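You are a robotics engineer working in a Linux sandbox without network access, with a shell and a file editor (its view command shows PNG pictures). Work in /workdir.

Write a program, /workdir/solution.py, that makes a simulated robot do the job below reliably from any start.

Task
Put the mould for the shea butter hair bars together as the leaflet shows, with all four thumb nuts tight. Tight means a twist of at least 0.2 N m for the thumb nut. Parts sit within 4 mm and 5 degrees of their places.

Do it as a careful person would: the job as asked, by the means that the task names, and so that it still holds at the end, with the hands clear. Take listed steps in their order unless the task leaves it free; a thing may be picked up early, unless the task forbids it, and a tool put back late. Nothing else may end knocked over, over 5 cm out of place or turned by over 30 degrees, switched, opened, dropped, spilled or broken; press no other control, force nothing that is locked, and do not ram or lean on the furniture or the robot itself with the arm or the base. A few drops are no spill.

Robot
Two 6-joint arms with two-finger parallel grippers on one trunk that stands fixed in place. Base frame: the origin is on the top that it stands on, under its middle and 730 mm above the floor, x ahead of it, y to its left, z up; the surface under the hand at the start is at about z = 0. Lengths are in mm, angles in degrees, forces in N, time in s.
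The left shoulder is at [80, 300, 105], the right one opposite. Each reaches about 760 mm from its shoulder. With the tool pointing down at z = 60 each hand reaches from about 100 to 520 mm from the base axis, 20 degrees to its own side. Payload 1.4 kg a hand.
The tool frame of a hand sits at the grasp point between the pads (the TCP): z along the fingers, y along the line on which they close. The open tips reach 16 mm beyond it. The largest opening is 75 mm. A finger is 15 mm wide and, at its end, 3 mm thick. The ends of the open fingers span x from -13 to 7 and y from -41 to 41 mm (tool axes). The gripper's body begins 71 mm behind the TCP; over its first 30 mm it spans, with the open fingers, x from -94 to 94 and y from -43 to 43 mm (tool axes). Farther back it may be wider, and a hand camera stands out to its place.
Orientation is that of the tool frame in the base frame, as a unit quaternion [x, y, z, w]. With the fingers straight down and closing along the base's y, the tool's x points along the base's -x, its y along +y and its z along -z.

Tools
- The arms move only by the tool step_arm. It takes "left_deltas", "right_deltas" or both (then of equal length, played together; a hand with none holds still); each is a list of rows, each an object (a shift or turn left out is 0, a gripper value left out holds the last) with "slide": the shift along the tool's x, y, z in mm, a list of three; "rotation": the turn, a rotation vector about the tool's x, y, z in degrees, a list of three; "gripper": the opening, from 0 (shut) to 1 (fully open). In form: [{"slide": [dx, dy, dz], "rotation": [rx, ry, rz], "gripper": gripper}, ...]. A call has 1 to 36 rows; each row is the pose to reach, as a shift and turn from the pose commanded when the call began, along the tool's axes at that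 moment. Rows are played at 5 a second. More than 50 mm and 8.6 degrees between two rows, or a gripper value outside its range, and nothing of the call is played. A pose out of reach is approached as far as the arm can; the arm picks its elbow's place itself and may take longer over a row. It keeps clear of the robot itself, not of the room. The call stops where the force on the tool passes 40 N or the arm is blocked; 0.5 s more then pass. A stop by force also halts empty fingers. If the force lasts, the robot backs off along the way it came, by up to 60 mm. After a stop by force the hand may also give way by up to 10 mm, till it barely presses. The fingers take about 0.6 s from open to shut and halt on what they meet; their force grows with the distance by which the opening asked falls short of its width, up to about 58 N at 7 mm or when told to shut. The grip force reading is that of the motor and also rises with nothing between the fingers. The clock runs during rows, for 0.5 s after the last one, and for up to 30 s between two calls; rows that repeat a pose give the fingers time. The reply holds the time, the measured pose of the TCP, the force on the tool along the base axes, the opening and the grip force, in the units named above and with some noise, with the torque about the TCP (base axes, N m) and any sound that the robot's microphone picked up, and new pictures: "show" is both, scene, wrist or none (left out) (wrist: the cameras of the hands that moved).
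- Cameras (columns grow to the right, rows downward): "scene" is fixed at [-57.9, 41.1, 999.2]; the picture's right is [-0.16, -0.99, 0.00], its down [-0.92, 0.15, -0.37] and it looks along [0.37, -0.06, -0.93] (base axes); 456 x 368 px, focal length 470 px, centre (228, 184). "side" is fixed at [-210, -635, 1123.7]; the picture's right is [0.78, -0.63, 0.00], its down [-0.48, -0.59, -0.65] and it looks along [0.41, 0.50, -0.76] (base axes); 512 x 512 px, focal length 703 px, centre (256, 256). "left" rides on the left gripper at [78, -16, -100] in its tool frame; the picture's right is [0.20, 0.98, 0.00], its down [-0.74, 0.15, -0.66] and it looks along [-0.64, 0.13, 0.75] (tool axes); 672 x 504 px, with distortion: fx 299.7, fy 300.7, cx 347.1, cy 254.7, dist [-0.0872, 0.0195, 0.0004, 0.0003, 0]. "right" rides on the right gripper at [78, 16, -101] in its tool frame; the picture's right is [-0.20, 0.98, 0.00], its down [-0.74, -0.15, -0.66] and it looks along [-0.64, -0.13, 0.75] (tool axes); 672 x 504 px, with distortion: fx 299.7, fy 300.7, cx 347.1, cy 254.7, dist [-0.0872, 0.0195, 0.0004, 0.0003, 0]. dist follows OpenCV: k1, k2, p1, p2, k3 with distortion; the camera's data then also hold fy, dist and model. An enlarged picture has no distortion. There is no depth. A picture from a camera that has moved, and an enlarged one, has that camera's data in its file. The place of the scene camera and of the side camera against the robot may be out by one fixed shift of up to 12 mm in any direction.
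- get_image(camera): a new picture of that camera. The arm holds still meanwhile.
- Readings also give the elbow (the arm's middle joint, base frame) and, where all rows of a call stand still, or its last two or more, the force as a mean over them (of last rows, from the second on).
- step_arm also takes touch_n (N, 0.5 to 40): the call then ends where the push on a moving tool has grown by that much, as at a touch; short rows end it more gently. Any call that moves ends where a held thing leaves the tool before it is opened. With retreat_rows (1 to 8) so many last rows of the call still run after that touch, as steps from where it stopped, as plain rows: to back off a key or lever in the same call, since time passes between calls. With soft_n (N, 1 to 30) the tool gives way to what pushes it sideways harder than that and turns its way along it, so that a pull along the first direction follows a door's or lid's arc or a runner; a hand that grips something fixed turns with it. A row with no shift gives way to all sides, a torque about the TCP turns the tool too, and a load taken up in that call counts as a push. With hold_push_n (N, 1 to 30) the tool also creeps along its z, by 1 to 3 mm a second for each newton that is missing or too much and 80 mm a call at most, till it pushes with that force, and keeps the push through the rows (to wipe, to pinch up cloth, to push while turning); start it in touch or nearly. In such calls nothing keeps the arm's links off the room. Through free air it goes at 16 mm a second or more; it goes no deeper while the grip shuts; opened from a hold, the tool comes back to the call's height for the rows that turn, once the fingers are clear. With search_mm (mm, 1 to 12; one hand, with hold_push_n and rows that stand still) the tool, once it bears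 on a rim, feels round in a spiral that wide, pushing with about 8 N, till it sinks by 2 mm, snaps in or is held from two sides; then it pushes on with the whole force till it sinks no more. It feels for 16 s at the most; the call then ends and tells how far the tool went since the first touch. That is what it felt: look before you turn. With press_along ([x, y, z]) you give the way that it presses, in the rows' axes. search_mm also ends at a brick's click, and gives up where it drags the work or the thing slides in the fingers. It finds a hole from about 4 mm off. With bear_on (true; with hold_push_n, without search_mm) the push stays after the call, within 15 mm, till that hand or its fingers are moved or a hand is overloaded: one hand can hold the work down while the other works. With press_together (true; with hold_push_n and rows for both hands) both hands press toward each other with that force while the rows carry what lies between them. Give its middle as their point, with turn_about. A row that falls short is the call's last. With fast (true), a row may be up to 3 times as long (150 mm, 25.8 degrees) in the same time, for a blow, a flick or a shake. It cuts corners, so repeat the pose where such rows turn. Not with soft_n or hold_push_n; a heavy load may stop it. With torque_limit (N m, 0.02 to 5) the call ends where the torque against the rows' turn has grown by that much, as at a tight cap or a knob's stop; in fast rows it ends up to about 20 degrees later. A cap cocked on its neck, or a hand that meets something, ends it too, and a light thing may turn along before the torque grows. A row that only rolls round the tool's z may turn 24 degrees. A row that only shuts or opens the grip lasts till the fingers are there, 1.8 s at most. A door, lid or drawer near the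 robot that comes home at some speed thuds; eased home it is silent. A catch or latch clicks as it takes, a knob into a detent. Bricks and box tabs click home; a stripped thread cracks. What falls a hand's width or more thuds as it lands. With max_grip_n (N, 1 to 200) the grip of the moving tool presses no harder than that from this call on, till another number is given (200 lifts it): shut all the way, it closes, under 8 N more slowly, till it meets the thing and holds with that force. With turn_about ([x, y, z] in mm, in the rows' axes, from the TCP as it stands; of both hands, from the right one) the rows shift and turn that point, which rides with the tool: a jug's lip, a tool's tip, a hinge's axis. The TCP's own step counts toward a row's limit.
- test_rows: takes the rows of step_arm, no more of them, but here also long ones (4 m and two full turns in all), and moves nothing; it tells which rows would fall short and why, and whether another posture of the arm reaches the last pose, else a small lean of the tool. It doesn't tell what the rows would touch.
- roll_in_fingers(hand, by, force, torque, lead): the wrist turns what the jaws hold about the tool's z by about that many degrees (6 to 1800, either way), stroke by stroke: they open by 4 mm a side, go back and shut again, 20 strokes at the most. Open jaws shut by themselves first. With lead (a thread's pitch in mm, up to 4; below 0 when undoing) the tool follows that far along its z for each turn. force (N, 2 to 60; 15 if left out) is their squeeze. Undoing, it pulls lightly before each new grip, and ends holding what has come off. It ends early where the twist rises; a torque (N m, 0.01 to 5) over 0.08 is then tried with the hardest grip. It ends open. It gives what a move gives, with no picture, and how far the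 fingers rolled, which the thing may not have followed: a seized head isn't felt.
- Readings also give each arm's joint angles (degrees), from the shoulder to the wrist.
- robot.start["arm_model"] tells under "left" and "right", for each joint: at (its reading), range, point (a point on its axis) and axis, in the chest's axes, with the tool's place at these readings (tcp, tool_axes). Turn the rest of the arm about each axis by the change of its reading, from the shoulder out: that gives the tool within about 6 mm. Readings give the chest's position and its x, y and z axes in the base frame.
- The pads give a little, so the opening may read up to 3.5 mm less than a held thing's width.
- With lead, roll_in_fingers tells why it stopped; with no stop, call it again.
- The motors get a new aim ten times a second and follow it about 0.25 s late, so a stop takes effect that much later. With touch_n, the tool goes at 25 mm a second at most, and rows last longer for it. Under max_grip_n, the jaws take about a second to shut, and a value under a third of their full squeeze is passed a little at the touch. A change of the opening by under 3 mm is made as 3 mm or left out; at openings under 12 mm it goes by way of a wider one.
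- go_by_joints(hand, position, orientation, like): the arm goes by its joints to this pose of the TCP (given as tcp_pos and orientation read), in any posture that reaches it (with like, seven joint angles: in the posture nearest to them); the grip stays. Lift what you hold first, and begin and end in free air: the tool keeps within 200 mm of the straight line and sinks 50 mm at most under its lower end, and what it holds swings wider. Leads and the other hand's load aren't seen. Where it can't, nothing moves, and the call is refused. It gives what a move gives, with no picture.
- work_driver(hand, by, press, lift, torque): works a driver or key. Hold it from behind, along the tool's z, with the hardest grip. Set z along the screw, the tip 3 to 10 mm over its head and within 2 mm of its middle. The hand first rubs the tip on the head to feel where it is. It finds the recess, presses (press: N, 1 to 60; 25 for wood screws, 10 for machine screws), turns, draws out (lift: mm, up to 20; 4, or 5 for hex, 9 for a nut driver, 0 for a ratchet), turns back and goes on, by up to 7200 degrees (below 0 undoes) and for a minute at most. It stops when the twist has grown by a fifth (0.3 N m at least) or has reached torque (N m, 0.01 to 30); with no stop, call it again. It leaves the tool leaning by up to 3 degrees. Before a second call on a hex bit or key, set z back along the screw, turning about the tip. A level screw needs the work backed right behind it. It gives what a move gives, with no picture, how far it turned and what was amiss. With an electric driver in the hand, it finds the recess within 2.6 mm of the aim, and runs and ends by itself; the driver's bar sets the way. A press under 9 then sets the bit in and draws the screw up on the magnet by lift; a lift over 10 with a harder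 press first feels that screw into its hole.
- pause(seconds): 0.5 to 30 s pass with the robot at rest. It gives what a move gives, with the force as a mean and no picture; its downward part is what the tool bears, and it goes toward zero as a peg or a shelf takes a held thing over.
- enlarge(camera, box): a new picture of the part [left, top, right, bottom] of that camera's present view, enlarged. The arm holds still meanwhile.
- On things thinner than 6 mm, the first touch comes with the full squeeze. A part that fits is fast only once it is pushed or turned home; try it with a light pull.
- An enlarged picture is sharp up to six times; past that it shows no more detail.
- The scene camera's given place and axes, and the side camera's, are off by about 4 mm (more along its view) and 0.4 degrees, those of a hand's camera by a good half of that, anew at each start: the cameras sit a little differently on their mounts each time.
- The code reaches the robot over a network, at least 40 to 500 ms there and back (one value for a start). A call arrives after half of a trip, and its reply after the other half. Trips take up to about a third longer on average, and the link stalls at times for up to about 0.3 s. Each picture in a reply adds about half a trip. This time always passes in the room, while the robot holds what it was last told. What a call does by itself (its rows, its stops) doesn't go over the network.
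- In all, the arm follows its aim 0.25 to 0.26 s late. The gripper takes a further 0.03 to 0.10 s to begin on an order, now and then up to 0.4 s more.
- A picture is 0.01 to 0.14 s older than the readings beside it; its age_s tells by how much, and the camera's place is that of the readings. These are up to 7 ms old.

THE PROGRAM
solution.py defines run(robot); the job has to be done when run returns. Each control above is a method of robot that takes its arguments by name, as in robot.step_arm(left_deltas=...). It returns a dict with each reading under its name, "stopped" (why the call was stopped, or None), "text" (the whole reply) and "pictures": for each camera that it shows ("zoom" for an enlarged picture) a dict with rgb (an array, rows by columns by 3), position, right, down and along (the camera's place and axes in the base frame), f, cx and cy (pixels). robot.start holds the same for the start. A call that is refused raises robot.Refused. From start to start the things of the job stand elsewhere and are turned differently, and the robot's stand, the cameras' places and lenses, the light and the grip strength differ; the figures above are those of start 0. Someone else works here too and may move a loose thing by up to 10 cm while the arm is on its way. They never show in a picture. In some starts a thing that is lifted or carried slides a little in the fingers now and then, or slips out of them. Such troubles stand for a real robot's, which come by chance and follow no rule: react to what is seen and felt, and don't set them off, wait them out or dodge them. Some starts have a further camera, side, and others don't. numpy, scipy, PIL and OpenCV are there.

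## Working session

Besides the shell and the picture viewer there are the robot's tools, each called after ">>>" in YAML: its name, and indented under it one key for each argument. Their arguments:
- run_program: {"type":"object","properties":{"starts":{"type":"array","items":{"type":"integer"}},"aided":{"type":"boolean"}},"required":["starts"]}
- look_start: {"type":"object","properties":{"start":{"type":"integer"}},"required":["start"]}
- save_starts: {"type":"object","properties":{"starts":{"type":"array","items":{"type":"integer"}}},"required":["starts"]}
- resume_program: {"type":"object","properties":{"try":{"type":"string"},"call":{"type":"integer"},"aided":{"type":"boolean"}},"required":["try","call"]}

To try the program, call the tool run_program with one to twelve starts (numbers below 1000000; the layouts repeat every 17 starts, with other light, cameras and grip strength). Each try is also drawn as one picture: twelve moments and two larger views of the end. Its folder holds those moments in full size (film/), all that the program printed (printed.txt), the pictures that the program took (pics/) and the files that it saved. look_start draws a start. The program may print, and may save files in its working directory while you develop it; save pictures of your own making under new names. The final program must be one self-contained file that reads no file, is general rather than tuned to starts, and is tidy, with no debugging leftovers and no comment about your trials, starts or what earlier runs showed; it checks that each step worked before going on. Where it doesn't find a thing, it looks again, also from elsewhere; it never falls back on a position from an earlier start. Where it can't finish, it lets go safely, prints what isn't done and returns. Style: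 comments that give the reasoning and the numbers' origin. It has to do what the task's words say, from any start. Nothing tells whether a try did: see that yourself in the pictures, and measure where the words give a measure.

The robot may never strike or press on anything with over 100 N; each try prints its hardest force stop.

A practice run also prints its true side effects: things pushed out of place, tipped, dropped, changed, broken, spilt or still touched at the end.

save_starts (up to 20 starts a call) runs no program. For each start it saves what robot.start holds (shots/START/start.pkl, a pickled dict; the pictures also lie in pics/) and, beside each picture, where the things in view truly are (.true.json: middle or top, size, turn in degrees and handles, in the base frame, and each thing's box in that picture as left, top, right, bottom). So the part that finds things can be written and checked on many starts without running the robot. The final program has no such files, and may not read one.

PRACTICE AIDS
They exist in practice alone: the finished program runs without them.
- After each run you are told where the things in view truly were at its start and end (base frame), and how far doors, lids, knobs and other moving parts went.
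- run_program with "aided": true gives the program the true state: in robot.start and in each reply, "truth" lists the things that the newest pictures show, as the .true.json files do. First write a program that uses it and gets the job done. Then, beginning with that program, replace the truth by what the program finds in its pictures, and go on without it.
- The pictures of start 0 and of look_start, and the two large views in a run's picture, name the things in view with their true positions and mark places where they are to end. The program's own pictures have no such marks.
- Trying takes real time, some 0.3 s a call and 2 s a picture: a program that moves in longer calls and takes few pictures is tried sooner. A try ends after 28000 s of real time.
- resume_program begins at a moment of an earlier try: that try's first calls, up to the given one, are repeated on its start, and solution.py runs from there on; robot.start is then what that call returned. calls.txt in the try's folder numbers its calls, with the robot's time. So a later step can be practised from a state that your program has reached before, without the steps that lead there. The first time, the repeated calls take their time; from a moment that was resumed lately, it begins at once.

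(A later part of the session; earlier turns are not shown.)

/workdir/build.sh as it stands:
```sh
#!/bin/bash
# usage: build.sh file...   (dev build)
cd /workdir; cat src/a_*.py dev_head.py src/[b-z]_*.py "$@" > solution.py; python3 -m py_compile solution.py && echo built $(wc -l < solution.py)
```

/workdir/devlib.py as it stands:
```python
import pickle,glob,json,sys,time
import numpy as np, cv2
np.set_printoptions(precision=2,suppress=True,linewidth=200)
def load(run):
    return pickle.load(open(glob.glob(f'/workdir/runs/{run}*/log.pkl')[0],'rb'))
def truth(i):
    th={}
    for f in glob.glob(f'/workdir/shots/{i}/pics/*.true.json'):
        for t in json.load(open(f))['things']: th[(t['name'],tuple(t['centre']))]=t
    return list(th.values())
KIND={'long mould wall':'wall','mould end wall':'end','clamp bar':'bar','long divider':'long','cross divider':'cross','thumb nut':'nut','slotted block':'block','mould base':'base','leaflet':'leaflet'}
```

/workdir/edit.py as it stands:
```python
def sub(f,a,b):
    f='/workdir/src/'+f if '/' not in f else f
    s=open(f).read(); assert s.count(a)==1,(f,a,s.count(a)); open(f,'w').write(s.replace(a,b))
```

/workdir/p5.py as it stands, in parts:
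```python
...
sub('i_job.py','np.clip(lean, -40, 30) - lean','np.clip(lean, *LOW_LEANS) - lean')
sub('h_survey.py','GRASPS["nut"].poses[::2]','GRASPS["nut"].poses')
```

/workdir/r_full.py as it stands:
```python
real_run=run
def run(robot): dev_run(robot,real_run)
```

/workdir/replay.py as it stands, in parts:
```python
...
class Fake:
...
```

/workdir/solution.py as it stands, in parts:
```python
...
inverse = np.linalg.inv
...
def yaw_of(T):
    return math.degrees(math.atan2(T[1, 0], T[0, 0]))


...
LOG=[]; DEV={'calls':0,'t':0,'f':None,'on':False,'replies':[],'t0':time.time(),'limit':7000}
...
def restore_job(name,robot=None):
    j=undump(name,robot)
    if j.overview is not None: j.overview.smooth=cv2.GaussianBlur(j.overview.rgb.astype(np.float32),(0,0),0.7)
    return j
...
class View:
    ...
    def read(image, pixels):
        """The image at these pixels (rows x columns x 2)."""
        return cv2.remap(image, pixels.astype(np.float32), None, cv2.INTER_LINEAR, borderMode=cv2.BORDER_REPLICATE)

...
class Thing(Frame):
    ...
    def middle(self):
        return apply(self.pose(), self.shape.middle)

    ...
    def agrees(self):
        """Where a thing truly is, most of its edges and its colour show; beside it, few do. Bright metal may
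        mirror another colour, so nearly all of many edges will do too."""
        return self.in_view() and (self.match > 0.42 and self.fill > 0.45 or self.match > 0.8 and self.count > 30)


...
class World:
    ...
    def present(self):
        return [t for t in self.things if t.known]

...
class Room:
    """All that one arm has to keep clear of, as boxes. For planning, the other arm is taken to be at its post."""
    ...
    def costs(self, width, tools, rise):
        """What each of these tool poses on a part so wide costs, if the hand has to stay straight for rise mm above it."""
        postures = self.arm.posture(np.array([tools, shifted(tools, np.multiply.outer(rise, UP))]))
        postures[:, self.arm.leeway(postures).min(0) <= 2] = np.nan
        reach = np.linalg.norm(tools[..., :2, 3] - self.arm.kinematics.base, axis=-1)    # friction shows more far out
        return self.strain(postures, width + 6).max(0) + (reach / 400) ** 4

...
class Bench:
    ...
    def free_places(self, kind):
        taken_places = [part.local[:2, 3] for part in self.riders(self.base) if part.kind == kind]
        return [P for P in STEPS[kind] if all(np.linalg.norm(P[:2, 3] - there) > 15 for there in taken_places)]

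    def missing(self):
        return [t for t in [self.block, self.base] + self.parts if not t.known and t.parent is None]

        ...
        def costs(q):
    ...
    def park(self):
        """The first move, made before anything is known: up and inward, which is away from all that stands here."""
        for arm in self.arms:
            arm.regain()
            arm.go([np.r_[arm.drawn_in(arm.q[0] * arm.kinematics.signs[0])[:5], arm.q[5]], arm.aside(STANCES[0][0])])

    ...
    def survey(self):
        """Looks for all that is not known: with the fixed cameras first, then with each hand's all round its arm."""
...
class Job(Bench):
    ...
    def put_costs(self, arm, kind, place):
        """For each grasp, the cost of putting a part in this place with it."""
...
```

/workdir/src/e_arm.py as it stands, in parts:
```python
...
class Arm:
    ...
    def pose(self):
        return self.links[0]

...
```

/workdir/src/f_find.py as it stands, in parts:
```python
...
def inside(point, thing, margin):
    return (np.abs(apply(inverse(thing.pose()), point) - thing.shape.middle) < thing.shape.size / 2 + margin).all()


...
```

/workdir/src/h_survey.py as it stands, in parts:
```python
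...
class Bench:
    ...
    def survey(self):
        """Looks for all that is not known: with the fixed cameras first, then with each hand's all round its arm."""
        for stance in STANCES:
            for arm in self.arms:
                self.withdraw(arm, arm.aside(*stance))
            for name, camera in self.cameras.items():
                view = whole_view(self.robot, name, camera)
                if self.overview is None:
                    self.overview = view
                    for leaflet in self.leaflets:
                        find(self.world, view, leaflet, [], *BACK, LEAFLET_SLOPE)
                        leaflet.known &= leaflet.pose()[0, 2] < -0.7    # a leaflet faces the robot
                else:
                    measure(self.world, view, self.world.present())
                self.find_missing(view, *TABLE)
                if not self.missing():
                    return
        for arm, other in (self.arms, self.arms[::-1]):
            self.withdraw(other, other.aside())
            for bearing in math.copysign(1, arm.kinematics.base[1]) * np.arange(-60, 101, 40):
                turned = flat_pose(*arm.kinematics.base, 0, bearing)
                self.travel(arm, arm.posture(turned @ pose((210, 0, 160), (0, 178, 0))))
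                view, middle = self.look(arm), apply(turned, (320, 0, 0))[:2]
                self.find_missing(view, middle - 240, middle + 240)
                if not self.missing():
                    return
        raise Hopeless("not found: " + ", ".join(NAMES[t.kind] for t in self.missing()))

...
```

View /workdir/v/m.png

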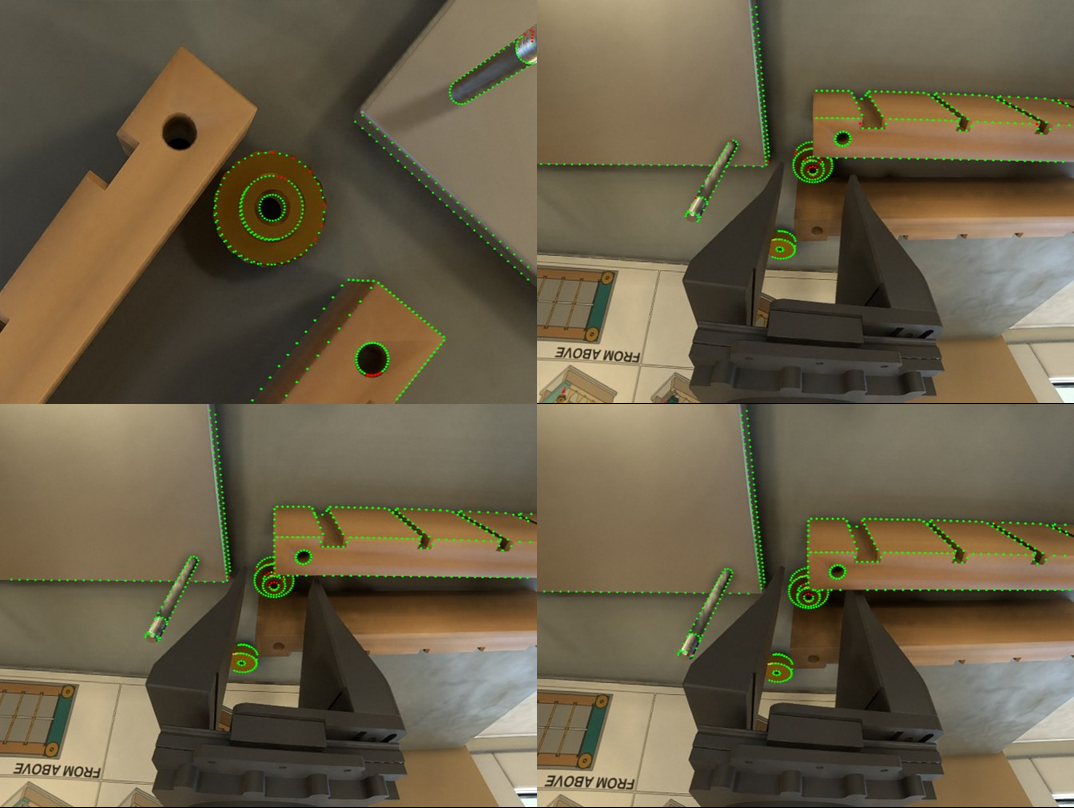

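```bash
cd /workdir; head -125 runs/023_start14/log.txt | grep -n "wa[0-9]\|TROUBLE\|INJECT\|make room" | sed -e 's/ \(bl\|cr\|en\|lo\|le\|nu\)[0-9]*\/[0-9]*\/[0-9]*//g' | cut -c1-140 | head -70
```

```text
3:  10   24.2   view find ba146/94/100 wa114/99/88 wa113/99/87 ba67/100/100 ba68/97/100
73:  81   74.1   view left ba132/93/99 wa111/95/94 wa111/95/94 ba28/100/100
75:  84   84.7 TROUBLE the right arm stopped: it fell short
105: 115   96.0   view right ba145/91/95 wa47/74/97 wa47/77/97 ba22/99/97 ba26/100/96
106: 118  116.9   view left wa54/85/75 wa54/85/75 ba68/63/67 ba56/7/0
107: 120  121.6   view left wa8/0/0 wa8/0/0 ba47/39/75
109: 122  125.0   view left wa2/100/100 wa2/100/100 ba18/100/100
111: 127  143.0 INJECT drop nut [159.  144.4 174.1] True
113: 129  146.8 TROUBLE injected
118: 134  162.5   view right ba102/89/99 wa84/99/99 wa84/99/99 ba83/81/99 ba35/100/100
120: 136  170.4   view right ba233/92/99 wa50/98/79 wa50/98/79 ba51/98/99 ba58/81/99
122: 138  179.0   view right ba156/90/100 wa58/87/96 wa58/86/96 ba64/98/99 ba36/95/99
123: 138  179.0   view find ba156/90/100 wa58/87/96 wa58/86/96 ba64/98/99 ba36/95/99
```

```bash
cd /workdir; cat src/d_world.py
```

```text
# ----------------------------------------------------------------------------------------------
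# What is known: every pose with its uncertainty, in one Kalman filter that each picture improves.
# A spread is the standard deviation along and about a frame's own x, y and z.
# ----------------------------------------------------------------------------------------------
def own_motion(T):
    """What a mm along and a degree about each axis of a frame at T do: shift at the base's origin, turn in radians."""
    turn = math.radians(1) * T[:3, :3]
    return np.block([[T[:3, :3], skew(T[:3, 3]) @ turn], [np.zeros((3, 3)), turn]])


class Frame:
    """A pose relative to a parent frame (None: the base frame), with six slots in the filter."""

    def __init__(self, world, parent, local, spread):
        self.world, self.parent, self.local = world, parent, local
        self.slots = world.enrol(self, spread)

    def pose(self):
        return self.local if self.parent is None else self.parent.pose() @ self.local

    def motion(self):
        """How the frame moves per unit of each slot."""
        G = np.zeros((6, len(self.world.doubt))) if self.parent is None else self.parent.motion()
        G[:, self.slots] += own_motion(self.pose())
        return G

    def state(self):
        return self.parent, self.local

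    def correct(self, state, by):
        self.parent, self.local = state[0], state[1] @ pose(by[:3], by[3:]) if by.any() else state[1]

    def put(self, parent, local, spread=np.zeros(6)):
        """Starts afresh from this pose."""
        self.parent, self.local = parent, local
        self.world.doubt[self.slots, :] = self.world.doubt[:, self.slots] = 0
        self.loosen(spread)

    def loosen(self, spread, parents_axes=False):
        axes = self.local[:3, :3].T if parents_axes else np.eye(3)
        root = block_diag(axes, axes) * spread
        self.world.doubt[self.slots, self.slots] += root @ root.T


class Thing(Frame):
    def __init__(self, world, kind):
        super().__init__(world, None, np.eye(4), np.zeros(6))
        self.kind, self.shape = kind, SHAPES[kind]
        self.known = False
        self.count, self.match, self.fill = 0, 0.0, 0.0    # in the last picture: edge points, edges and colour found
        self.evidence = 0.0                                # the edges found there less those missed
        world.things.append(self)

    def middle(self):
        return apply(self.pose(), self.shape.middle)

    def family(self):
        """The thing and all that rides on it."""
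        return [self] + [t for t in self.world.present() if t.parent is self]

    def lie(self, T, spread, spread_yaw):
        """Starts afresh at rest on the table, where it can only shift and turn in the table's plane."""
        self.put(None, T)
        self.shove(spread, spread_yaw)
        self.loosen([0.1, 0.1, 0.1, 0.03, 0.03, 0.03])
        self.known = True

    def shove(self, spread, spread_yaw):
        """Allows for its having been pushed about on the table."""
        self.loosen([spread, spread, 0, 0, 0, spread_yaw], parents_axes=True)

    def turn_round(self):
        """Takes the thing to be turned by half a turn about its own z."""
        signs = np.array([-1, -1, 1, -1, -1, 1])
        self.local = self.local @ flat_pose(0, 0, 0, 180)
        self.world.doubt[self.slots, :] *= signs[:, None]
        self.world.doubt[:, self.slots] *= signs

    def in_view(self):
        return self.count >= 12

    def agrees(self):
        """Where a thing truly is, most of its edges and its colour show; beside it, few do. Bright metal may
        mirror another colour, so nearly all of many edges will do too."""
        return self.in_view() and (self.match > 0.42 and self.fill > 0.45 or self.match > 0.8 and self.count > 30)


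def most_agree(things):
    """What rides on a thing may hide most of it, so the greater part of all their edges decides."""
    return 2 * sum(t.count for t in things if t.agrees()) > sum(t.count for t in things if t.in_view())


class World:
    def __init__(self):
        self.doubt = np.zeros((0, 0))    # the covariance of all slots
        self.members, self.things, self.arms = [], [], []
        self.random = np.random.default_rng(0)

    def enrol(self, member, spread):
        first = len(self.doubt)
        self.doubt = block_diag(self.doubt, np.diag(np.square(spread)))
        self.members.append(member)
        return slice(first, len(self.doubt))

    def present(self):
        return [t for t in self.things if t.known]

    def save(self):
        return [m.state() for m in self.members], self.doubt.copy()

    def restore(self, saved, by=None):
        """Goes back to a saved state, corrected by so much in each slot."""
        self.doubt = saved[1].copy()
        by = np.zeros(len(self.doubt)) if by is None else by
        for member, state in zip(self.members, saved[0]):
            member.correct(state, by[member.slots])

    def hidden(self, view, points):
        """Which points (base frame) some thing or arm hides from this view."""
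        eye = view.camera.pose()[:3, 3]
        out = np.zeros(len(points), bool)
        for thing in self.present():
            back = inverse(thing.pose())
            near, there = apply(back, eye), apply(back, points)
            maybe = np.flatnonzero(~out & blocked(near, there, thing.shape.bounds[None]))
            if len(maybe):
                out[maybe] = blocked(near, there[maybe], thing.shape.solids)
        for arm in self.arms:
            out[~out] = arm.hides(view.camera, points[~out])
        return out


class Marks:
    """The edge points and the coloured spots of some things that a view should show. Spots have edge -1."""

    def __init__(self, world, view, things):
        self.view, self.things = view, things
        camera, rows = view.camera.pose(), []
        for i, thing in enumerate(things):
            T = thing.pose()
            eye = apply(inverse(T), camera[:3, 3])
            place, way, normal, outline, edge = outline_points(thing.shape, eye, view.focal[0])
            spots, faces = thing.shape.spots.transpose(1, 0, 2)
            facing = np.flatnonzero(((eye - spots) * faces).sum(1) > 0.2 * np.linalg.norm(eye - spots, axis=1))
            facing = facing[::len(facing) // 70 + 1]
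            place, normal = np.vstack([place, spots[facing]]), np.vstack([normal, faces[facing]])
            way, outline = np.vstack([way, faces[facing]]), np.r_[outline, np.zeros(len(facing), bool)]
            keep = view.shows(apply(inverse(camera) @ T, place))
            parts = (np.full(len(place), i), place, way @ T[:3, :3].T, outline,
                     np.r_[edge + 1000 * i, np.full(len(facing), -1)], apply(T, place + 0.25 * normal))
            rows.append([part[keep] for part in parts])
        *parts, lifted = [np.concatenate(part) for part in zip(*rows)]
        keep = ~world.hidden(view, lifted)
        self.owner, self.place, way, self.outline, self.edge = [part[keep] for part in parts]
        self.on_edge = self.edge >= 0
        self.update()
        self.lens = view.lens(self.seen) @ camera[:3, :3].T
        along = np.einsum("nij,nj->ni", self.lens, way)
        self.across = np.c_[-along[:, 1], along[:, 0]] / np.maximum(np.linalg.norm(along, axis=1), 1e-9)[:, None]
        _, group, sizes = np.unique(self.edge, return_inverse=True, return_counts=True)
        self.fellows = sizes[group]    # how many points share each point's edge
        self.found = None              # once judged, how surely the picture has an edge at each point

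    def update(self):
        poses = np.array([t.pose() for t in self.things])[self.owner]
        self.where = np.einsum("nij,nj->ni", poses[:, :3, :3], self.place) + poses[:, :3, 3]
        self.seen = apply(inverse(self.view.camera.pose()), self.where)
        self.pixels = self.view.project(self.seen)

    def slopes(self):
        """How each point moves in the picture (2) per unit of each slot."""
        rows = np.concatenate([self.lens, cross(self.where[:, None], self.lens)], 2)
        own = self.view.camera.motion()
        out = np.zeros(rows.shape[:2] + own.shape[1:])
        for i in np.unique(self.owner):
            out[self.owner == i] = rows[self.owner == i] @ (self.things[i].motion() - own)
        return out

    def worth(self):
        """An edge point's say in a score. Long edges still match when a thing is off along them, so count less."""
        return self.on_edge * np.where(self.outline, 1, 0.5) / np.sqrt(np.maximum(self.fellows / 3, 1))

    def find_edges(self, reach):
        """Across each point, the three strongest edges within reach pixels: offsets and strengths (0 to 1)."""
        view, step = self.view, 0.5
        t = np.arange(-reach - 1.5, reach + 1.6, step)
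        line = self.pixels[:, None] + t[:, None] * self.across[:, None]
        side = np.c_[-self.across[:, 1], self.across[:, 0]][:, None]
        profile = sum(view.read(view.smooth, line + s * side) for s in (-1.3, 0, 1.3)) @ OPPONENT / 3
        slope = np.linalg.norm(profile[:, 2:] - profile[:, :-2], axis=2) / (2 * step)
        a, b, c = slope[:, :-2], slope[:, 1:-1], slope[:, 2:]
        offset = t[2:-2] + step * np.clip((c - a) / np.maximum(2 * (2 * b - a - c), 1e-6), -0.5, 0.5)
        contrast = b / (profile[:, 2:-2, 0] + 40)
        strength = ((b > a) & (b >= c) & self.on_edge[:, None]) * contrast ** 2 / (contrast ** 2 + CONTRAST ** 2)
        best = np.argsort(-strength * contrast, axis=1)[:, :3]
        return np.take_along_axis(offset, best, 1), np.take_along_axis(strength, best, 1)


def search(world, view, things):
    """Tries thousands of the errors that the filter still allows, from coarse to fine, and returns the one
    that lays the things' edges and colours best on the picture."""
    marks = Marks(world, view, things)
    if marks.on_edge.sum() < 8:
        return np.zeros(len(world.doubt))
    colours = sorted({t.shape.colour for t in things})
    worth = marks.worth() / marks.worth().sum() + 0.3 * ~marks.on_edge / max(1, (~marks.on_edge).sum())
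    some = np.flatnonzero(world.random.random(len(worth)) < 300 * worth)
    worth = np.maximum(worth[some], 1 / 300).astype(np.float32)
    layer = np.where(marks.on_edge, direction_bin(marks.across),
                     DIRECTIONS + np.array([colours.index(t.shape.colour) for t in things])[marks.owner])[some]
    slopes = marks.slopes()[some].reshape(2 * len(some), -1)
    # The few combinations of errors that move the points most, each scaled to one standard deviation.
    used = np.flatnonzero(np.abs(slopes).max(0) > 1e-9)
    sizes, ways = np.linalg.eigh(world.doubt[np.ix_(used, used)])
    sizes, ways = sizes[sizes > 1e-9], ways[:, sizes > 1e-9]
    root = world.doubt[:, used] @ ways / np.sqrt(sizes)
    effects = slopes @ root
    squares, modes = np.linalg.eigh(effects.T @ effects / len(some))
    moves = np.sqrt(squares[::-1][:np.clip((squares > 0.6 ** 2).sum(), 1, 9)])
    basis = root @ modes[:, ::-1][:, :len(moves)]
    shifts, origin = (slopes @ basis).T.astype(np.float32), marks.pixels[some].astype(np.float32)
    tries, reach = 1.2 * world.random.normal(size=(2000 if moves[0] > 4 else 700, len(moves))), max(1.5, moves[0] / 4)
    while True:
        maps = view.maps(colours, reach)
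        for _ in range(2):
            pixels = origin + (tries.astype(np.float32) @ shifts).reshape(len(tries), -1, 2)
            best = tries[np.argsort(0.002 * (tries ** 2).sum(1) - look_up(maps, layer, pixels) @ worth)[:50]]
            jitter = world.random.normal(size=(600, len(moves))) * np.minimum(0.6, 0.6 * reach / moves)
            tries = np.vstack([best, np.repeat(best, 12, 0) + jitter])
        if reach <= 1.5:
            return basis @ best[0]
        reach = max(1.5, reach / 1.8)


def fit(world, view, things, by):
    """From the correction by on, pulls the things' edges onto the picture's and updates the filter."""
    saved = world.save()
    doubt = saved[1]
    world.restore(saved, by)
    for reach in (5.0, 3.0, 2.0):
        marks = Marks(world, view, things)
        if marks.on_edge.sum() < 8:
            world.restore(saved)
            return
        offsets, strengths = marks.find_edges(reach)
        origin = marks.pixels
        # The points of one edge share its faults (0.2 px, 0.1 mm), so a long edge counts as no more than two.
        shared = 0.2 ** 2 + (0.1 * view.focal[0] / marks.seen[:, 2]) ** 2
        variance = (0.4 ** 2 + marks.fellows / 2 * shared) * np.where(marks.outline, 1, 2)
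        J = np.einsum("ni,nij->nj", marks.across, marks.slopes())
        used = np.flatnonzero(np.abs(J).max(0) > 1e-9)
        J, block = J[:, used], doubt[np.ix_(used, used)]
        for width in reach * np.array([0.5, 0.35, 0.25]):
            misses = offsets - ((marks.pixels - origin) * marks.across).sum(1)[:, None]
            shares = strengths * np.exp(-0.5 * (misses / width) ** 2)
            shares /= shares.sum(1)[:, None] + 0.15    # the rest goes to "no edge here"
            weight = shares.sum(1) / (variance + 0.3 * width ** 2)
            miss = (shares * misses).sum(1) / np.maximum(shares.sum(1), 1e-9)
            H = J.T @ (weight[:, None] * J)
            gain = np.linalg.solve(np.eye(len(used)) + block @ H, doubt[used]).T
            by = gain @ (J.T @ (weight * miss) + H @ by[used])
            world.restore(saved, by)
            marks.update()
    after = doubt - gain @ H @ doubt[used]
    world.doubt = (after + after.T) / 2


def judge(world, view, things):
    """Notes for each thing how much of it is in view, and how much of its edges and colour the picture has."""
    marks = Marks(world, view, things)
    found, worth = np.zeros(len(marks.owner)), marks.worth()
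    if len(found):
        offsets, strengths = marks.find_edges(2.0)
        slack = 1.0 + 0.3 * view.focal[0] / marks.seen[:, 2:]    # 1 px and 0.3 mm
        found = (ramp(strengths, 0.15, 0.5) * (np.abs(offsets) < slack)).max(1)
    for i, thing in enumerate(things):
        edges, spots = (marks.owner == i) & marks.on_edge, (marks.owner == i) & ~marks.on_edge
        thing.count = int(edges.sum())
        thing.match = found[edges] @ worth[edges] / max(worth[edges].sum(), 1e-9)
        thing.evidence, thing.fill = (2 * found[edges] - 1) @ worth[edges], 1.0
        if spots.sum() > 3:
            thing.fill = float(view.read(view.likeness(thing.shape.colour), marks.pixels[None, spots]).mean())
    marks.found = found
    view.marks = marks  # DBG
    return marks


def measure(world, view, things):
    """Improves the filter with those of the things that the picture shows where they are thought to be."""
    judge(world, view, things)
    view.all = things  # DBG
    things = [t for t in things if t.count]
    saved = world.save()
    for _ in range(3):
        if not things:
            return
        fit(world, view, things, search(world, view, things))
        judge(world, view, things)
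        good = [t for t in things if t.agrees()]
        if len(good) == sum(t.in_view() for t in things) and good:
            return
        world.restore(saved)
        things = good
    for thing in things:
        thing.count = 0
```

```bash
cd /workdir; cat src/f_find.py; sed -n 3p runs/023_start14/log.txt; cat replay.py | head -40; cat dev_head.py | head -80
```

```text
# ----------------------------------------------------------------------------------------------
# Finding a thing whose place is not known.
# ----------------------------------------------------------------------------------------------
HALF_TURN = flat_pose(0, 0, 0, 180)


def at_rest(kind, roll):
    """The pose of a thing that has rolled by so much about its length and rests on the table, over the origin."""
    (middle, half), T = SHAPES[kind].room[0], pose(turn=(roll, 0, 0))
    return shifted(T, np.abs(T[2, :3]) @ half * UP - T[:3, :3] @ middle)


def top_face(kind, rest):
    """Of the face that shows most from above, or of a thin part's broad face: its middle, points on its rim, the
    rim's way and its outward normal at each, and the face's two sizes."""
    middle, half = SHAPES[kind].room[0]
    axis = 1 if half[1] < 5 else int(np.argmax(np.abs(rest[2, :3]) / half))
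    (a, b), (u, v) = np.delete(2 * half, axis), np.delete(rest[:3, :3], axis, 1).T
    middle = apply(rest, middle) + rest[:3, axis] * math.copysign(half[axis], rest[2, axis])
    if kind == "nut" and axis == 2:
        outward = np.array([math.cos(t) * u + math.sin(t) * v for t in np.radians(np.arange(0, 360, 30))])
        return middle, middle + a / 2 * outward, cross(UP, outward), outward, (a, b)
    rim = [(middle + side * out * far / 2 + share * way * length, way, side * out)
           for way, length, out, far in ((u, a, v, b), (v, b, u, a)) for side in (-1, 1)
           for share in np.linspace(-0.5, 0.5, 2 * int(np.clip(length / 25, 2, 7)) + 1)[1::2]]
    return (middle, *np.transpose(rim, (1, 0, 2)), (a, b))


def sweep(world, view, kind, rest, low, high):
    """Lays a thing's top face all over this stretch of the table, at all turns. Returns (score, pose) for the
    places where its colour is inside and not outside and there are edges along its rim, the best first."""
    middle, rim, ways, outward, sizes = top_face(kind, rest)
    colour, back = SHAPES[kind].colour, inverse(view.camera.pose())
    points = np.vstack([rim, rim + 4 * ways, rim - min(8, min(sizes) / 3) * outward, rim + 8 * outward]).astype(np.float32)
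    step = float(np.clip(min(sizes) / 2.5, 8, 16))
    turn_step = min(360.0, math.degrees(step / (max(sizes) / 2)))
    places = np.stack(np.meshgrid(*[np.arange(a, b, step) for a, b in zip(low, high)]), -1).reshape(-1, 2)
    seen = apply(back, np.c_[places, np.zeros(len(places))] + middle)
    keep = view.shows(seen, -20)
    scale = view.focal[0] / np.median(seen[keep, 2]) if keep.any() else 1.0
    maps = view.maps([colour], max(1.5, 0.6 * step * scale))
    places = places[keep & (look_up(maps, DIRECTIONS, np.clip(view.project(seen), 12, (view.width - 12, view.height - 12))) > 0.25)]
    yaws = [0] if kind == "nut" and abs(rest[2, 2]) > 0.9 else np.arange(0, 180 if abs(rest[2, :3]).max() > 0.99 else 360, turn_step)
    tries = np.array([(x, y, yaw) for yaw in yaws for x, y in places], np.float32).reshape(-1, 3)

    def score(some):
        flat = (points[:, 0] + 1j * points[:, 1]) * np.exp(1j * np.radians(some[:, 2:])) + some[:, :1] + 1j * some[:, 1:2]
        where = np.stack([flat.real, flat.imag, np.broadcast_to(points[:, 2], flat.shape)], -1)
        on, ahead, inside, outside = np.split(view.project(apply(back, where)), 4, 1)
        edges = look_up(maps, (direction_bin(ahead - on) + DIRECTIONS // 2) % DIRECTIONS, on).mean(1)
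        inside, outside = look_up(maps, DIRECTIONS, inside).mean(1), look_up(maps, DIRECTIONS, outside).mean(1)
        return inside * (2 * edges + (0 if colour == "grey" else 1 - outside))

    def best_apart(distance, most):
        scores = np.concatenate([score(tries[i:i + 4000]) for i in range(0, len(tries), 4000)])
        order, chosen = np.argsort(-scores)[:3000], []
        while len(order) and len(chosen) < most:
            chosen.append(order[0])
            order = order[np.linalg.norm(tries[order, :2] - tries[order[0], :2], axis=1) > distance]
        return tries[chosen], scores[chosen]

    if not len(tries):
        return []
    for share in (0.5, 0.25):
        tries = np.repeat(best_apart(2 * share * step, 60)[0], 40, 0)
        tries = tries + share * world.random.normal(size=tries.shape) * (step, step, turn_step * (len(yaws) > 1))
        maps = view.maps([colour], max(1.5, 0.6 * share * step * scale))
    return [(s, flat_pose(x, y, 0, yaw) @ rest) for (x, y, yaw), s in zip(*best_apart(0.8 * min(sizes) + 5, 30))]


def inside(point, thing, margin):
    return (np.abs(apply(inverse(thing.pose()), point) - thing.shape.middle) < thing.shape.size / 2 + margin).all()


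def taken(world, view, T, shape, beneath=()):
    """Whether a thing with this pose would be inside or behind one that is known already, and is not beneath it."""
    middle = apply(T, shape.middle)
    if any(inside(middle, other, (4, 4, 12)) for other in world.present() if other not in beneath):
        return True
    return world.hidden(view, (middle + np.abs(T[2, :3]) @ shape.size / 2 * UP)[None])[0]


def face_grooves(world, view, thing):
    """Turns a wall round if the picture has the grooves' mouths along the other edge of its top. They differ in
    colour from the top beside them; plain wood does not. Returns whether it turned the wall."""
    notches = np.array(thing.shape.notches)
    rows = np.array([notches * (side, side, 1) + (x, 0, 0.2) for side in (1, -1) for x in (0, -9, 9)])
    where = apply(thing.pose(), rows)
    seen = apply(inverse(view.camera.pose()), where)
    clear = (view.shows(seen) & ~world.hidden(view, where.reshape(-1, 3)).reshape(rows.shape[:2])).reshape(2, 3, -1).all(1)
    if not clear.any(1).all():
        return False
    logs = np.log(view.read(view.smooth, view.project(seen)) + 10).reshape(2, 3, -1, 3)
    contrast = np.linalg.norm(logs[:, 0] - logs[:, 1:].mean(1), axis=-1)
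    own, other = (contrast * clear).sum(1) / clear.sum(1)
    TRACE("grooves", thing.kind, own, other)  # DBG
    if other > 1.5 * own + 0.03:
        thing.turn_round()
        return True
    return False


def find(world, view, thing, riders, low, high, roll=0):
    """Searches the picture for a thing between these corners of the table, and checks the likeliest places with
    the whole shape and what rides on it. Returns whether it was found."""
    for member in [thing] + riders:
        member.known = False
    guesses = sweep(world, view, thing.kind, at_rest(thing.kind, roll), low, high)
    guesses = [T for _, T in guesses if not taken(world, view, T, thing.shape)][:5]
    saved, best, best_state = world.save(), 0.5, None    # more than half of the edges have to show
    for T in guesses:
        for turned in (T, T @ HALF_TURN) if riders else (T,):
            thing.lie(turned, 5, 4)
            for rider in riders:
                rider.known = True
            measure(world, view, [thing] + riders)
            if thing.agrees() and thing.shape.notches and face_grooves(world, view, thing):
                measure(world, view, [thing])
            seen = [t for t in [thing] + riders if t.in_view()]
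            quality = np.mean([t.match * min(1.0, t.fill / 0.7) for t in seen]) if thing.agrees() else 0
            TRACE("guess", thing.kind, thing.pose(), thing.count, thing.match, thing.fill, quality)  # DBG
            if quality > best:
                best, best_state = quality, world.save()
            world.restore(saved)
        if best > 0.7:
            break
    world.restore(best_state or saved)
    for member in [thing] + riders:
        member.known = best_state is not None
    return thing.known


def look_alikes(part, T, heading):
    """The poses that fill the same box as T does. The top and the bottom of a wall look much the same; one that
    stands is taken to be upright, and one that has toppled to point the way that it did before."""
    about = pose(part.shape.room[0][0])
    turns = [(0, 0, 0), (180, 0, 0), (0, 180, 0), (0, 0, 180)][:4 if part.shape.notches else 2]
    poses = [T @ about @ pose(turn=turn) @ inverse(about) for turn in turns]
    if part.kind == "bar":    # it is the same either way up
        return [max(poses, key=lambda P: P[2, 2])]
    if part.shape.notches:
        return [P for P in poses if (P[2, 2] if abs(P[2, 2]) > 0.5 else P[:3, 0] @ heading) > 0]
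    return poses


def much_the_same(part, T):
    """Whether a part is within 6 mm and 10 degrees of a pose, whatever its turn about its own z."""
    now = part.pose()
    return (np.linalg.norm(apply(T, part.shape.middle) - part.middle()) < 6 and now[:3, 2] @ T[:3, 2] > 0.985
            and (now[:3, 1] @ T[:3, 1] > 0 or not part.shape.notches))


def own_evidence(marks, claimed):
    """The edges found for a part less twice those missed. Those that other things account for count neither way."""
    pixels, across = claimed.pixels[claimed.found > 0.5], claimed.across[claimed.found > 0.5]
    apart = marks.pixels[:, None] - pixels
    shared = (np.linalg.norm(apart, axis=2) < 8) & (np.abs((apart * across).sum(2)) < 2) & (np.abs(marks.across @ across.T) > 0.9)
    return (3 * marks.found - 2) * ~shared.any(1) @ marks.worth()


def unsupported(part, others):
    """By how much a part floats above the table and clear of the other things, or has sunk into the table."""
    points = apply(part.pose(), part.shape.corners)
    gaps = [np.linalg.norm(np.maximum(np.abs(apply(inverse(other.pose()), points) - middle) - half, 0), axis=1).min()
            for other in others for middle, half in other.shape.room]
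    return abs(min([points[:, 2].min()] + gaps))


def choose(world, view, part, poses):
    """Gives a part that one of these poses for which the picture speaks most, if it speaks for any. Each is tried
    as it is and as if the part leant on something. Returns whether a known part has kept its pose."""
    saved, best, best_state = world.save(), 2, None    # 2 is the worth of one short edge, which may be chance
    before, part.known = part.pose() if part.known else None, False
    others = world.present()
    claimed, part.known = judge(world, view, others), True
    for T, leaning in [(None, False)] * (before is not None) + list(itertools.product(poses, (False, True))):
        if T is not None:
            part.lie(T, 4, 3)
            part.loosen(leaning * np.array([0, 0, 4, 7, 7, 0]), parents_axes=True)
        measure(world, view, [part])
        if part.agrees() and not any(inside(part.middle(), twin, 1) for twin in others if twin.kind == part.kind):
            trust = 1.15 if T is None else 0.8 if leaning else 1    # more freedom fits more
            evidence = own_evidence(judge(world, view, [part]), claimed) * trust * ramp(unsupported(part, others), 10, 2)
            TRACE("choice", part.kind, part.pose(), T is None, leaning, part.count, part.match, part.fill, part.evidence, evidence)  # DBG
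            if evidence > best:
                best, best_state = evidence, world.save()
        world.restore(saved)
    world.restore(best_state or saved)
    part.known = best_state is not None
    return part.known and before is not None and much_the_same(part, before)


def whole_view(robot, name, camera):
    """A fixed camera's picture at twice its size, put together from four enlarged quarters."""
    height, width = robot.start["pictures"][name]["rgb"].shape[:2]
    tiles = [[robot.enlarge(camera=name, box=[left, top, left + width // 2, top + height // 2])["pictures"]["zoom"]
              for left in (0, width // 2)] for top in (0, height // 2)]
    return View({**tiles[0][0], "rgb": np.vstack([np.hstack([tile["rgb"] for tile in row]) for row in tiles])}, camera)
  10   24.2   view find le201/98/77 bl90/100/99 ba146/94/100 cr18/96/100 cr20/100/100 cr20/97/100 en27/87/91 en27/96/91 lo34/100/100 wa114/99/88 wa113/99/87 ba67/100/100 ba68/97/100 nu29/95/98 nu32/96/100 nu32/96/99 nu30/100/99
# offline replay of a recorded try with the current solution.py: python3 replay.py RUNDIR [last call]
from devlib import *
import os,re
from PIL import Image
class Diverged(BaseException): pass
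class Fake:
    class Refused(Exception): pass
    def __init__(s,d,last=10**9):
        s.d=os.path.abspath(d); s.last=last; s.i=0
        s.replies=pickle.load(open(d+'/log.pkl','rb'))[1]
        n=int(d.rstrip('/').split('start')[1].split('_')[0]); 
        s.start=pickle.load(open(f'/workdir/shots/{n}/start.pkl','rb')) if os.path.exists(f'/workdir/shots/{n}/start.pkl') else None
        if os.path.exists(d+'/start.pkl'): s.start=pickle.load(open(d+'/start.pkl','rb')); s.start['pictures']={os.path.basename(f)[4:-5]:s.pic(f) for f in glob.glob(s.d+'/pics/000_*.json') if 'true' not in f}
        s.pics=sorted([f for f in glob.glob(s.d+'/pics/*.json') if not os.path.basename(f).startswith('000') and 'true' not in f],key=lambda f:int(os.path.basename(f).split('_')[0]))
    def pic(s,f):
        p=json.load(open(f)); p['rgb']=np.array(Image.open(f[:-5]+'.png').convert('RGB')); return p
    def __getattr__(s,name):
        def call(**k):
            if s.i>=min(len(s.replies),s.last) or s.replies[s.i][0]!=name: raise Diverged(s.i,name)
            r=dict(s.replies[s.i][2])
            if name in('get_image','enlarge'):
                f=s.pics[sum(x[0] in('get_image','enlarge') for x in s.replies[:s.i])]; r['pictures']={os.path.basename(f).split('_')[1][:-5]:s.pic(f)}
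            s.i+=1; return r
        return call
if __name__=='__main__':
    F=Fake(sys.argv[1],int(sys.argv[2]) if len(sys.argv)>2 else 10**9)
    exec(open('solution.py').read())
    os.makedirs('/tmp/rp',exist_ok=True); os.system('rm -f /tmp/rp/*'); os.chdir('/tmp/rp')
    DEV['keep']=[]
    try: run(F)
    except Diverged as e: print('diverged',e)
import gc, pickle, os, time, sys, traceback, io
LOG=[]; DEV={'calls':0,'t':0,'f':None,'on':False,'replies':[],'t0':time.time(),'limit':7000}
np.set_printoptions(precision=1,suppress=True,linewidth=200)
class Rec:
    def __init__(s,robot): s.robot=robot; s.start=robot.start; s.Refused=robot.Refused
    def __getattr__(s,name):
        f=getattr(s.robot,name)
        def call(**k):
            if time.time()-DEV['t0']>DEV['limit']: print('WALL LIMIT'); raise SystemExit
            r=f(**k); DEV['calls']+=1; DEV['t']=r.get('time_s',DEV['t'])
            if name in('get_image','enlarge'):
                for p in r['pictures'].values(): p['ordinal']=sum(x[0] in('get_image','enlarge') for x in DEV['replies'])
            DEV['replies'].append((name,k,{a:b for a,b in r.items() if a!='pictures'}))
            if r.get('stopped') or 'sound' in r['text'] or 'heard' in r['text'] or name not in('step_arm','get_image','enlarge','go_by_joints'): TRACE('say',name+' -> '+' | '.join(l for l in r['text'].split('\n') if not l.startswith(('left_','right_','chest','time_s'))))
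            return r
        return call
class Pk(pickle.Pickler):
    def persistent_id(s,o):
        if isinstance(o,Rec): return ('robot',)
        if isinstance(o,Shape): return ('shape',[k for k,v in SHAPES.items() if v is o][0])
        if isinstance(o,type) and globals().get(o.__name__) is o and o.__module__==Rec.__module__: return ('class',o.__name__)
def dump(o,name):
    with open(name,'wb') as f: Pk(f).dump(o)
def undump(name,robot=None):
    class U(pickle.Unpickler):
        def persistent_load(s,p): return robot if p[0]=='robot' else SHAPES[p[1]] if p[0]=='shape' else globals()[p[1]]
    return U(open(name,'rb')).load()
def TRACE(tag,*a):
    if not DEV['on']:
        LOG.append((tag,)+a); return
    if DEV['f'] is None: DEV['f']=open('log.txt','w')
    if tag=='say': print('%4d %6.1f'%(DEV['calls'],DEV['t']),*a,file=DEV['f'],flush=True)
    elif tag=='view':
        gc.collect(); b,v,name=a; im=v.rgb.copy(); m=getattr(v,'marks',None)
        if name in('find','refind'):
            th=b.world.present(); keep=[(t.count,t.match,t.fill) for t in th]; judge(b.world,v,th); m=v.marks
            for t,k in zip(th,keep): t.count,t.match,t.fill=k
        if name in('watch','own'): DEV.setdefault('keep',[]).append((DEV['calls'],name,v.ordinal,v.focal,v.centre,v.dist,v.camera.pose(),[(t.kind,t.pose(),t.match) for t in v.all],[(a.name,a.q.copy(),a.tool.local.copy(),a.opening) for a in b.arms],~b.world.arms[0].hides(v.camera,m.where) if 0 else None))
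        if m is not None:
            for u,f in zip(m.pixels[m.on_edge],m.found[m.on_edge]): cv2.circle(im,(int(u[0]*16),int(u[1]*16)),12,(0,255,0) if f>.5 else (255,0,0),-1,cv2.LINE_AA,4)
        cv2.imwrite('o%04d%s.jpg'%(DEV['calls'],name[0] if name in('watch','again','refind') else ''),im[...,::-1],[cv2.IMWRITE_JPEG_QUALITY,88])
        TRACE('say','  view',name,' '.join('%s%d/%d/%d'%(t.kind[:2],t.count,100*t.match,100*t.fill) for t in b.world.present() if t.count and (t in m.things or t in getattr(v,'all',()))))
    elif tag=='checkpoint':
        ov=a[0].overview; 
        if ov is not None: ov.kept={}; ov.marks=None; sm=ov.smooth; ov.smooth=None
        for arm in a[0].arms: arm.first_view.smooth=None; arm.first_view.rgb=None
        if ov is not None: ov.smooth=sm
    elif tag in('move','follow'):
        s=a[0]; LOG.append((tag,s.name,DEV['calls'],s.reading.copy(),s.aim.copy(),s.q.copy(),s.reply[s.name+'_contact_force'],s.reply[s.name+'_moment'])+a[1:])
def restore_job(name,robot=None):
    j=undump(name,robot)
    if j.overview is not None: j.overview.smooth=cv2.GaussianBlur(j.overview.rgb.astype(np.float32),(0,0),0.7)
    return j
def save(): pickle.dump((LOG,DEV['replies'],DEV.get('keep')),open('log.pkl','wb'))
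def dev_run(robot,body):
    DEV['on']=True; pickle.dump({k:v for k,v in robot.start.items() if k!='pictures'},open('start.pkl','wb'))
    try: body(Rec(robot))
    except SystemExit: print('exit')
    except Exception: print(traceback.format_exc()[-600:]); TRACE('say',traceback.format_exc())
    finally: save(); print('calls',DEV['calls'],'time',DEV['t'],'cpu %.0f'%time.process_time())
```

View /workdir/runs/023_start14/o0010.jpg

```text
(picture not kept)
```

```bash
cd /workdir; python3 - <<'E'
from edit import sub
sub('f_find.py','''def taken(world, view, T, shape, beneath=()):''','''def doubled(world, thing):
    """Whether a fit has drawn a thing onto a like one that is known already."""
    return any(inside(thing.middle(), twin, 1) for twin in world.present() if twin.kind == thing.kind and twin is not thing)


def taken(world, view, T, shape, beneath=()):''')
sub('f_find.py','''            quality = np.mean([t.match * min(1.0, t.fill / 0.7) for t in seen]) if thing.agrees() else 0
''','''            genuine = thing.agrees() and not doubled(world, thing)
            quality = np.mean([t.match * min(1.0, t.fill / 0.7) for t in seen]) if genuine else 0
''')
sub('f_find.py','''        if part.agrees() and not any(inside(part.middle(), twin, 1) for twin in others if twin.kind == part.kind):
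''','''        if part.agrees() and not doubled(world, part):
''')
E
./build.sh r_full.py
cat > t37.py <<'E'
# replays the surveys of recorded tries and compares with the truth
import sys
sys.argv_all=sys.argv[1:]
from replay import *
exec(open('solution.py').read())
for d in sys.argv_all:
    F=Fake(d); s=int(d.split('start')[1]); t0=time.time()
    j=Job(F); msg=''
    try: j.park(); j.survey()
    except Diverged as e: msg='diverged %s missing %s'%(e,[t.kind for t in j.missing()])
    T=[(KIND[t['name']],np.array(t['centre'][:2])) for t in truth(s%17) if KIND.get(t['name']) in('wall','bar','nut')]
    errs=[min([np.linalg.norm(p.middle()[:2]-c) for p in j.parts if p.kind==k and p.known]+[999]) for k,c in T]
    print(d,F.i,'n',len(T),'worst %.0f'%max(errs),'leaflets',[l.middle()[:2].round().tolist() for l in j.leaflets if l.known],msg,'%.0fs'%(time.time()-t0),flush=True)
E
(OMP_NUM_THREADS=1 timeout 550 python3 t37.py runs/023_start* runs/020_start20[0-4] > a.txt 2>&1 &) ; OMP_NUM_THREADS=1 timeout 550 python3 t37.py runs/021_start* runs/020_start20[5-9] > b.txt 2>&1; sleep 10; cat a.txt b.txt
```

```text
built 2676
runs/023_start0 10 n 8 worst 6 leaflets [[582.0, 12.0]]  8s
runs/023_start1 10 n 8 worst 10 leaflets [[574.0, 181.0]]  8s
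runs/023_start10 10 n 8 worst 8 leaflets [[534.0, -92.0]]  8s
runs/023_start11 10 n 8 worst 17 leaflets [[539.0, -80.0]]  8s
runs/023_start12 10 n 8 worst 14 leaflets [[524.0, 150.0]]  7s
runs/023_start13 10 n 8 worst 12 leaflets [[537.0, 396.0]]  7s
runs/023_start14 10 n 8 worst 5 leaflets [[578.0, 73.0]]  9s
runs/023_start2 10 n 8 worst 19 leaflets [[545.0, 333.0], [494.0, -307.0]]  10s
runs/023_start4 14 n 8 worst 5 leaflets [[573.0, 172.0]]  9s
runs/023_start5 10 n 8 worst 21 leaflets [[561.0, -14.0]]  6s
runs/023_start7 10 n 8 worst 17 leaflets [[563.0, -146.0]]  9s
runs/023_start9 10 n 8 worst 18 leaflets [[592.0, 286.0]]  10s
runs/020_start200 10 n 8 worst 18 leaflets [[545.0, 389.0]]  9s
runs/020_start201 10 n 8 worst 4 leaflets [[569.0, 69.0]]  8s
runs/020_start202 10 n 8 worst 20 leaflets []  8s
runs/020_start203 10 n 8 worst 12 leaflets [[596.0, 313.0]]  9s
runs/020_start204 10 n 8 worst 10 leaflets [[580.0, 6.0]]  7s
runs/021_start210 10 n 8 worst 19 leaflets [[599.0, 3.0]]  9s
runs/021_start211 10 n 8 worst 8 leaflets [[558.0, -138.0]]  8s
runs/021_start212 10 n 8 worst 7 leaflets [[544.0, -126.0]]  7s
runs/021_start213 10 n 8 worst 14 leaflets [[581.0, 292.0]]  8s
runs/021_start214 10 n 8 worst 7 leaflets [[528.0, -90.0]]  5s
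runs/021_start215 10 n 8 worst 19 leaflets [[557.0, -86.0]]  7s
runs/021_start216 10 n 8 worst 6 leaflets [[518.0, 133.0], [519.0, -494.0]]  10s
runs/021_start217 10 n 8 worst 5 leaflets [[531.0, 401.0], [518.0, -384.0]]  8s
runs/021_start218 10 n 8 worst 1 leaflets [[574.0, 68.0]]  7s
runs/021_start220 10 n 8 worst 15 leaflets [[593.0, 289.0]]  9s
runs/021_start225 10 n 8 worst 10 leaflets [[562.0, 171.0]]  9s
runs/021_start226 10 n 8 worst 10 leaflets [[585.0, -25.0]]  8s
runs/020_start205 10 n 8 worst 20 leaflets [[596.0, 177.0]]  9s
runs/020_start206 10 n 8 worst 6 leaflets [[553.0, 350.0], [508.0, -291.0]]  8s
runs/020_start207 10 n 8 worst 5 leaflets [[564.0, -227.0]]  8s
runs/020_start208 10 n 8 worst 8 leaflets [[576.0, 180.0]]  8s
runs/020_start209 10 n 8 worst 15 leaflets [[582.0, -19.0]]  9s
```

```bash
cd /workdir; cat > t38.py <<'E'
import sys
from replay import *
exec(open('solution.py').read())
F=Fake(sys.argv[1]); j=Job(F); j.park(); j.survey()
for x in LOG:
    if x[0]=='guess' and x[1]=='leaflet': print(x[2][:3,3],round(yaw_of(x[2])),x[3:])
E
OMP_NUM_THREADS=1 python3 t38.py runs/020_start202; grep -h "view find" runs/0[12]*_start*/log.txt | awk '$1<=14' | grep -vc " le[0-9]"; for d in runs/01[5-9]_start* runs/02*_start*; do l=$(grep -m1 "view find" $d/log.txt 2>/dev/null); case "$l" in *" le"[0-9]*|"") ;; *) echo $d;; esac; done
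```

```text
[580.9 -19.1 131.1] 90 (60, np.float64(0.8726772770285605), 0.7451524138450623, np.float64(0.8726772770285605))
[513.5 -12.5 131.1] 110 (60, np.float64(0.27437260498603194), 0.6992965340614319, 0)
1
runs/020_start202
```

View /workdir/runs/020_start202/o0010.jpg

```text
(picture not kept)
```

```bash
cd /workdir; python3 - <<'E'
from edit import sub
sub('f_find.py','''    tries = np.array([(x, y, yaw) for yaw in yaws''','''    if kind == "leaflet":    # it faces the robot
        yaws = np.arange(-125, -55, turn_step)
    tries = np.array([(x, y, yaw) for yaw in yaws''')
sub('h_survey.py','''                        leaflet.known &= leaflet.pose()[0, 2] < -0.7    # a leaflet faces the robot
''','')
E
./build.sh r_full.py; sed -i "s/\[l.middle()\[:2\].round().tolist() for/[l.middle()[:2].round().tolist()+[round(yaw_of(l.pose()))] for/" t37.py
(OMP_NUM_THREADS=1 timeout 550 python3 t37.py runs/023_start* runs/020_start20[0-4] > a.txt 2>&1 &) ; OMP_NUM_THREADS=1 timeout 550 python3 t37.py runs/021_start* runs/020_start20[5-9] > b.txt 2>&1; sleep 10; cat a.txt b.txt
```

```text
built 2677
runs/023_start0 10 n 8 worst 4 leaflets [[576.0, 12.0, -92]]  5s
runs/023_start1 10 n 8 worst 8 leaflets [[575.0, 180.0, -90]]  6s
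runs/023_start10 10 n 8 worst 9 leaflets [[534.0, -95.0, -87]]  5s
runs/023_start11 10 n 8 worst 15 leaflets [[544.0, -81.0, -83]]  6s
runs/023_start12 10 n 8 worst 16 leaflets [[530.0, 148.0, -86]]  6s
runs/023_start13 10 n 8 worst 13 leaflets [[541.0, 397.0, -89]]  5s
runs/023_start14 10 n 8 worst 9 leaflets [[570.0, 72.0, -92]]  5s
runs/023_start2 10 n 8 worst 18 leaflets [[550.0, 332.0, -84], [499.0, -308.0, -91]]  6s
runs/023_start4 14 n 8 worst 4 leaflets [[575.0, 173.0, -89]]  9s
runs/023_start5 10 n 8 worst 20 leaflets [[561.0, -14.0, -90]]  6s
runs/023_start7 10 n 8 worst 19 leaflets [[563.0, -148.0, -86]]  8s
runs/023_start9 10 n 8 worst 5 leaflets [[577.0, 289.0, -91]]  8s
runs/020_start200 10 n 8 worst 18 leaflets [[545.0, 389.0, -90]]  8s
runs/020_start201 10 n 8 worst 3 leaflets [[569.0, 70.0, -92]]  7s
runs/020_start202 10 n 8 worst 20 leaflets [[544.0, -8.0, -89]]  5s
runs/020_start203 10 n 8 worst 11 leaflets [[592.0, 312.0, -89]]  6s
runs/020_start204 10 n 8 worst 2 leaflets [[577.0, 14.0, -91]]  6s
runs/021_start210 10 n 8 worst 18 leaflets [[598.0, 3.0, -89]]  8s
runs/021_start211 10 n 8 worst 10 leaflets [[556.0, -136.0, -87]]  6s
runs/021_start212 10 n 8 worst 7 leaflets [[543.0, -125.0, -93]]  6s
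runs/021_start213 10 n 8 worst 14 leaflets [[582.0, 292.0, -90]]  7s
runs/021_start214 10 n 8 worst 7 leaflets [[528.0, -88.0, -89]]  4s
runs/021_start215 10 n 8 worst 20 leaflets [[556.0, -86.0, -83]]  6s
runs/021_start216 10 n 8 worst 7 leaflets [[511.0, 136.0, -87], [507.0, -491.0, -90]]  6s
runs/021_start217 10 n 8 worst 4 leaflets [[530.0, 401.0, -89], [515.0, -384.0, -89]]  7s
runs/021_start218 10 n 8 worst 2 leaflets [[574.0, 66.0, -93]]  6s
runs/021_start220 10 n 8 worst 16 leaflets [[595.0, 289.0, -89]]  6s
runs/021_start225 10 n 8 worst 12 leaflets [[561.0, 170.0, -89]]  7s
runs/021_start226 10 n 8 worst 15 leaflets [[591.0, -24.0, -91]]  5s
runs/020_start205 10 n 8 worst 25 leaflets [[600.0, 178.0, -90]]  7s
runs/020_start206 10 n 8 worst 5 leaflets [[554.0, 349.0, -83], [510.0, -292.0, -90]]  6s
runs/020_start207 10 n 8 worst 6 leaflets [[563.0, -228.0, -87]]  7s
runs/020_start208 10 n 8 worst 8 leaflets [[577.0, 180.0, -88]]  5s
runs/020_start209 10 n 8 worst 15 leaflets [[580.0, -19.0, -91], [505.0, -686.0, -91]]  6s
```

```bash
cd /workdir; cat > t39.py <<'E'
import sys
from replay import *
exec(open('solution.py').read())
class Test(Job): pass
j=restore_job('runs/023_start11/ck0050.pkl'); arm=[a for a in j.arms if a.held][0]; part=arm.held
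put=np.min([[j.put_costs(e,part.kind,P) for e in j.arms] for P in j.free_places(part.kind)],0)
for _ in range(3):
    spots,onward=j.spots(part,put)
    print(len(spots),np.isfinite(onward).sum(), np.isfinite(Room(arm,loaded=False).costs(arm.opening,spots@inverse(part.local),20)).sum() if len(spots) else None, spots[:8,:2,3].tolist())
E
OMP_NUM_THREADS=1 python3 t39.py
```

```text
0 0 None []
0 0 None []
0 0 None []
```

View /workdir/runs/023_start11/o0010.jpg

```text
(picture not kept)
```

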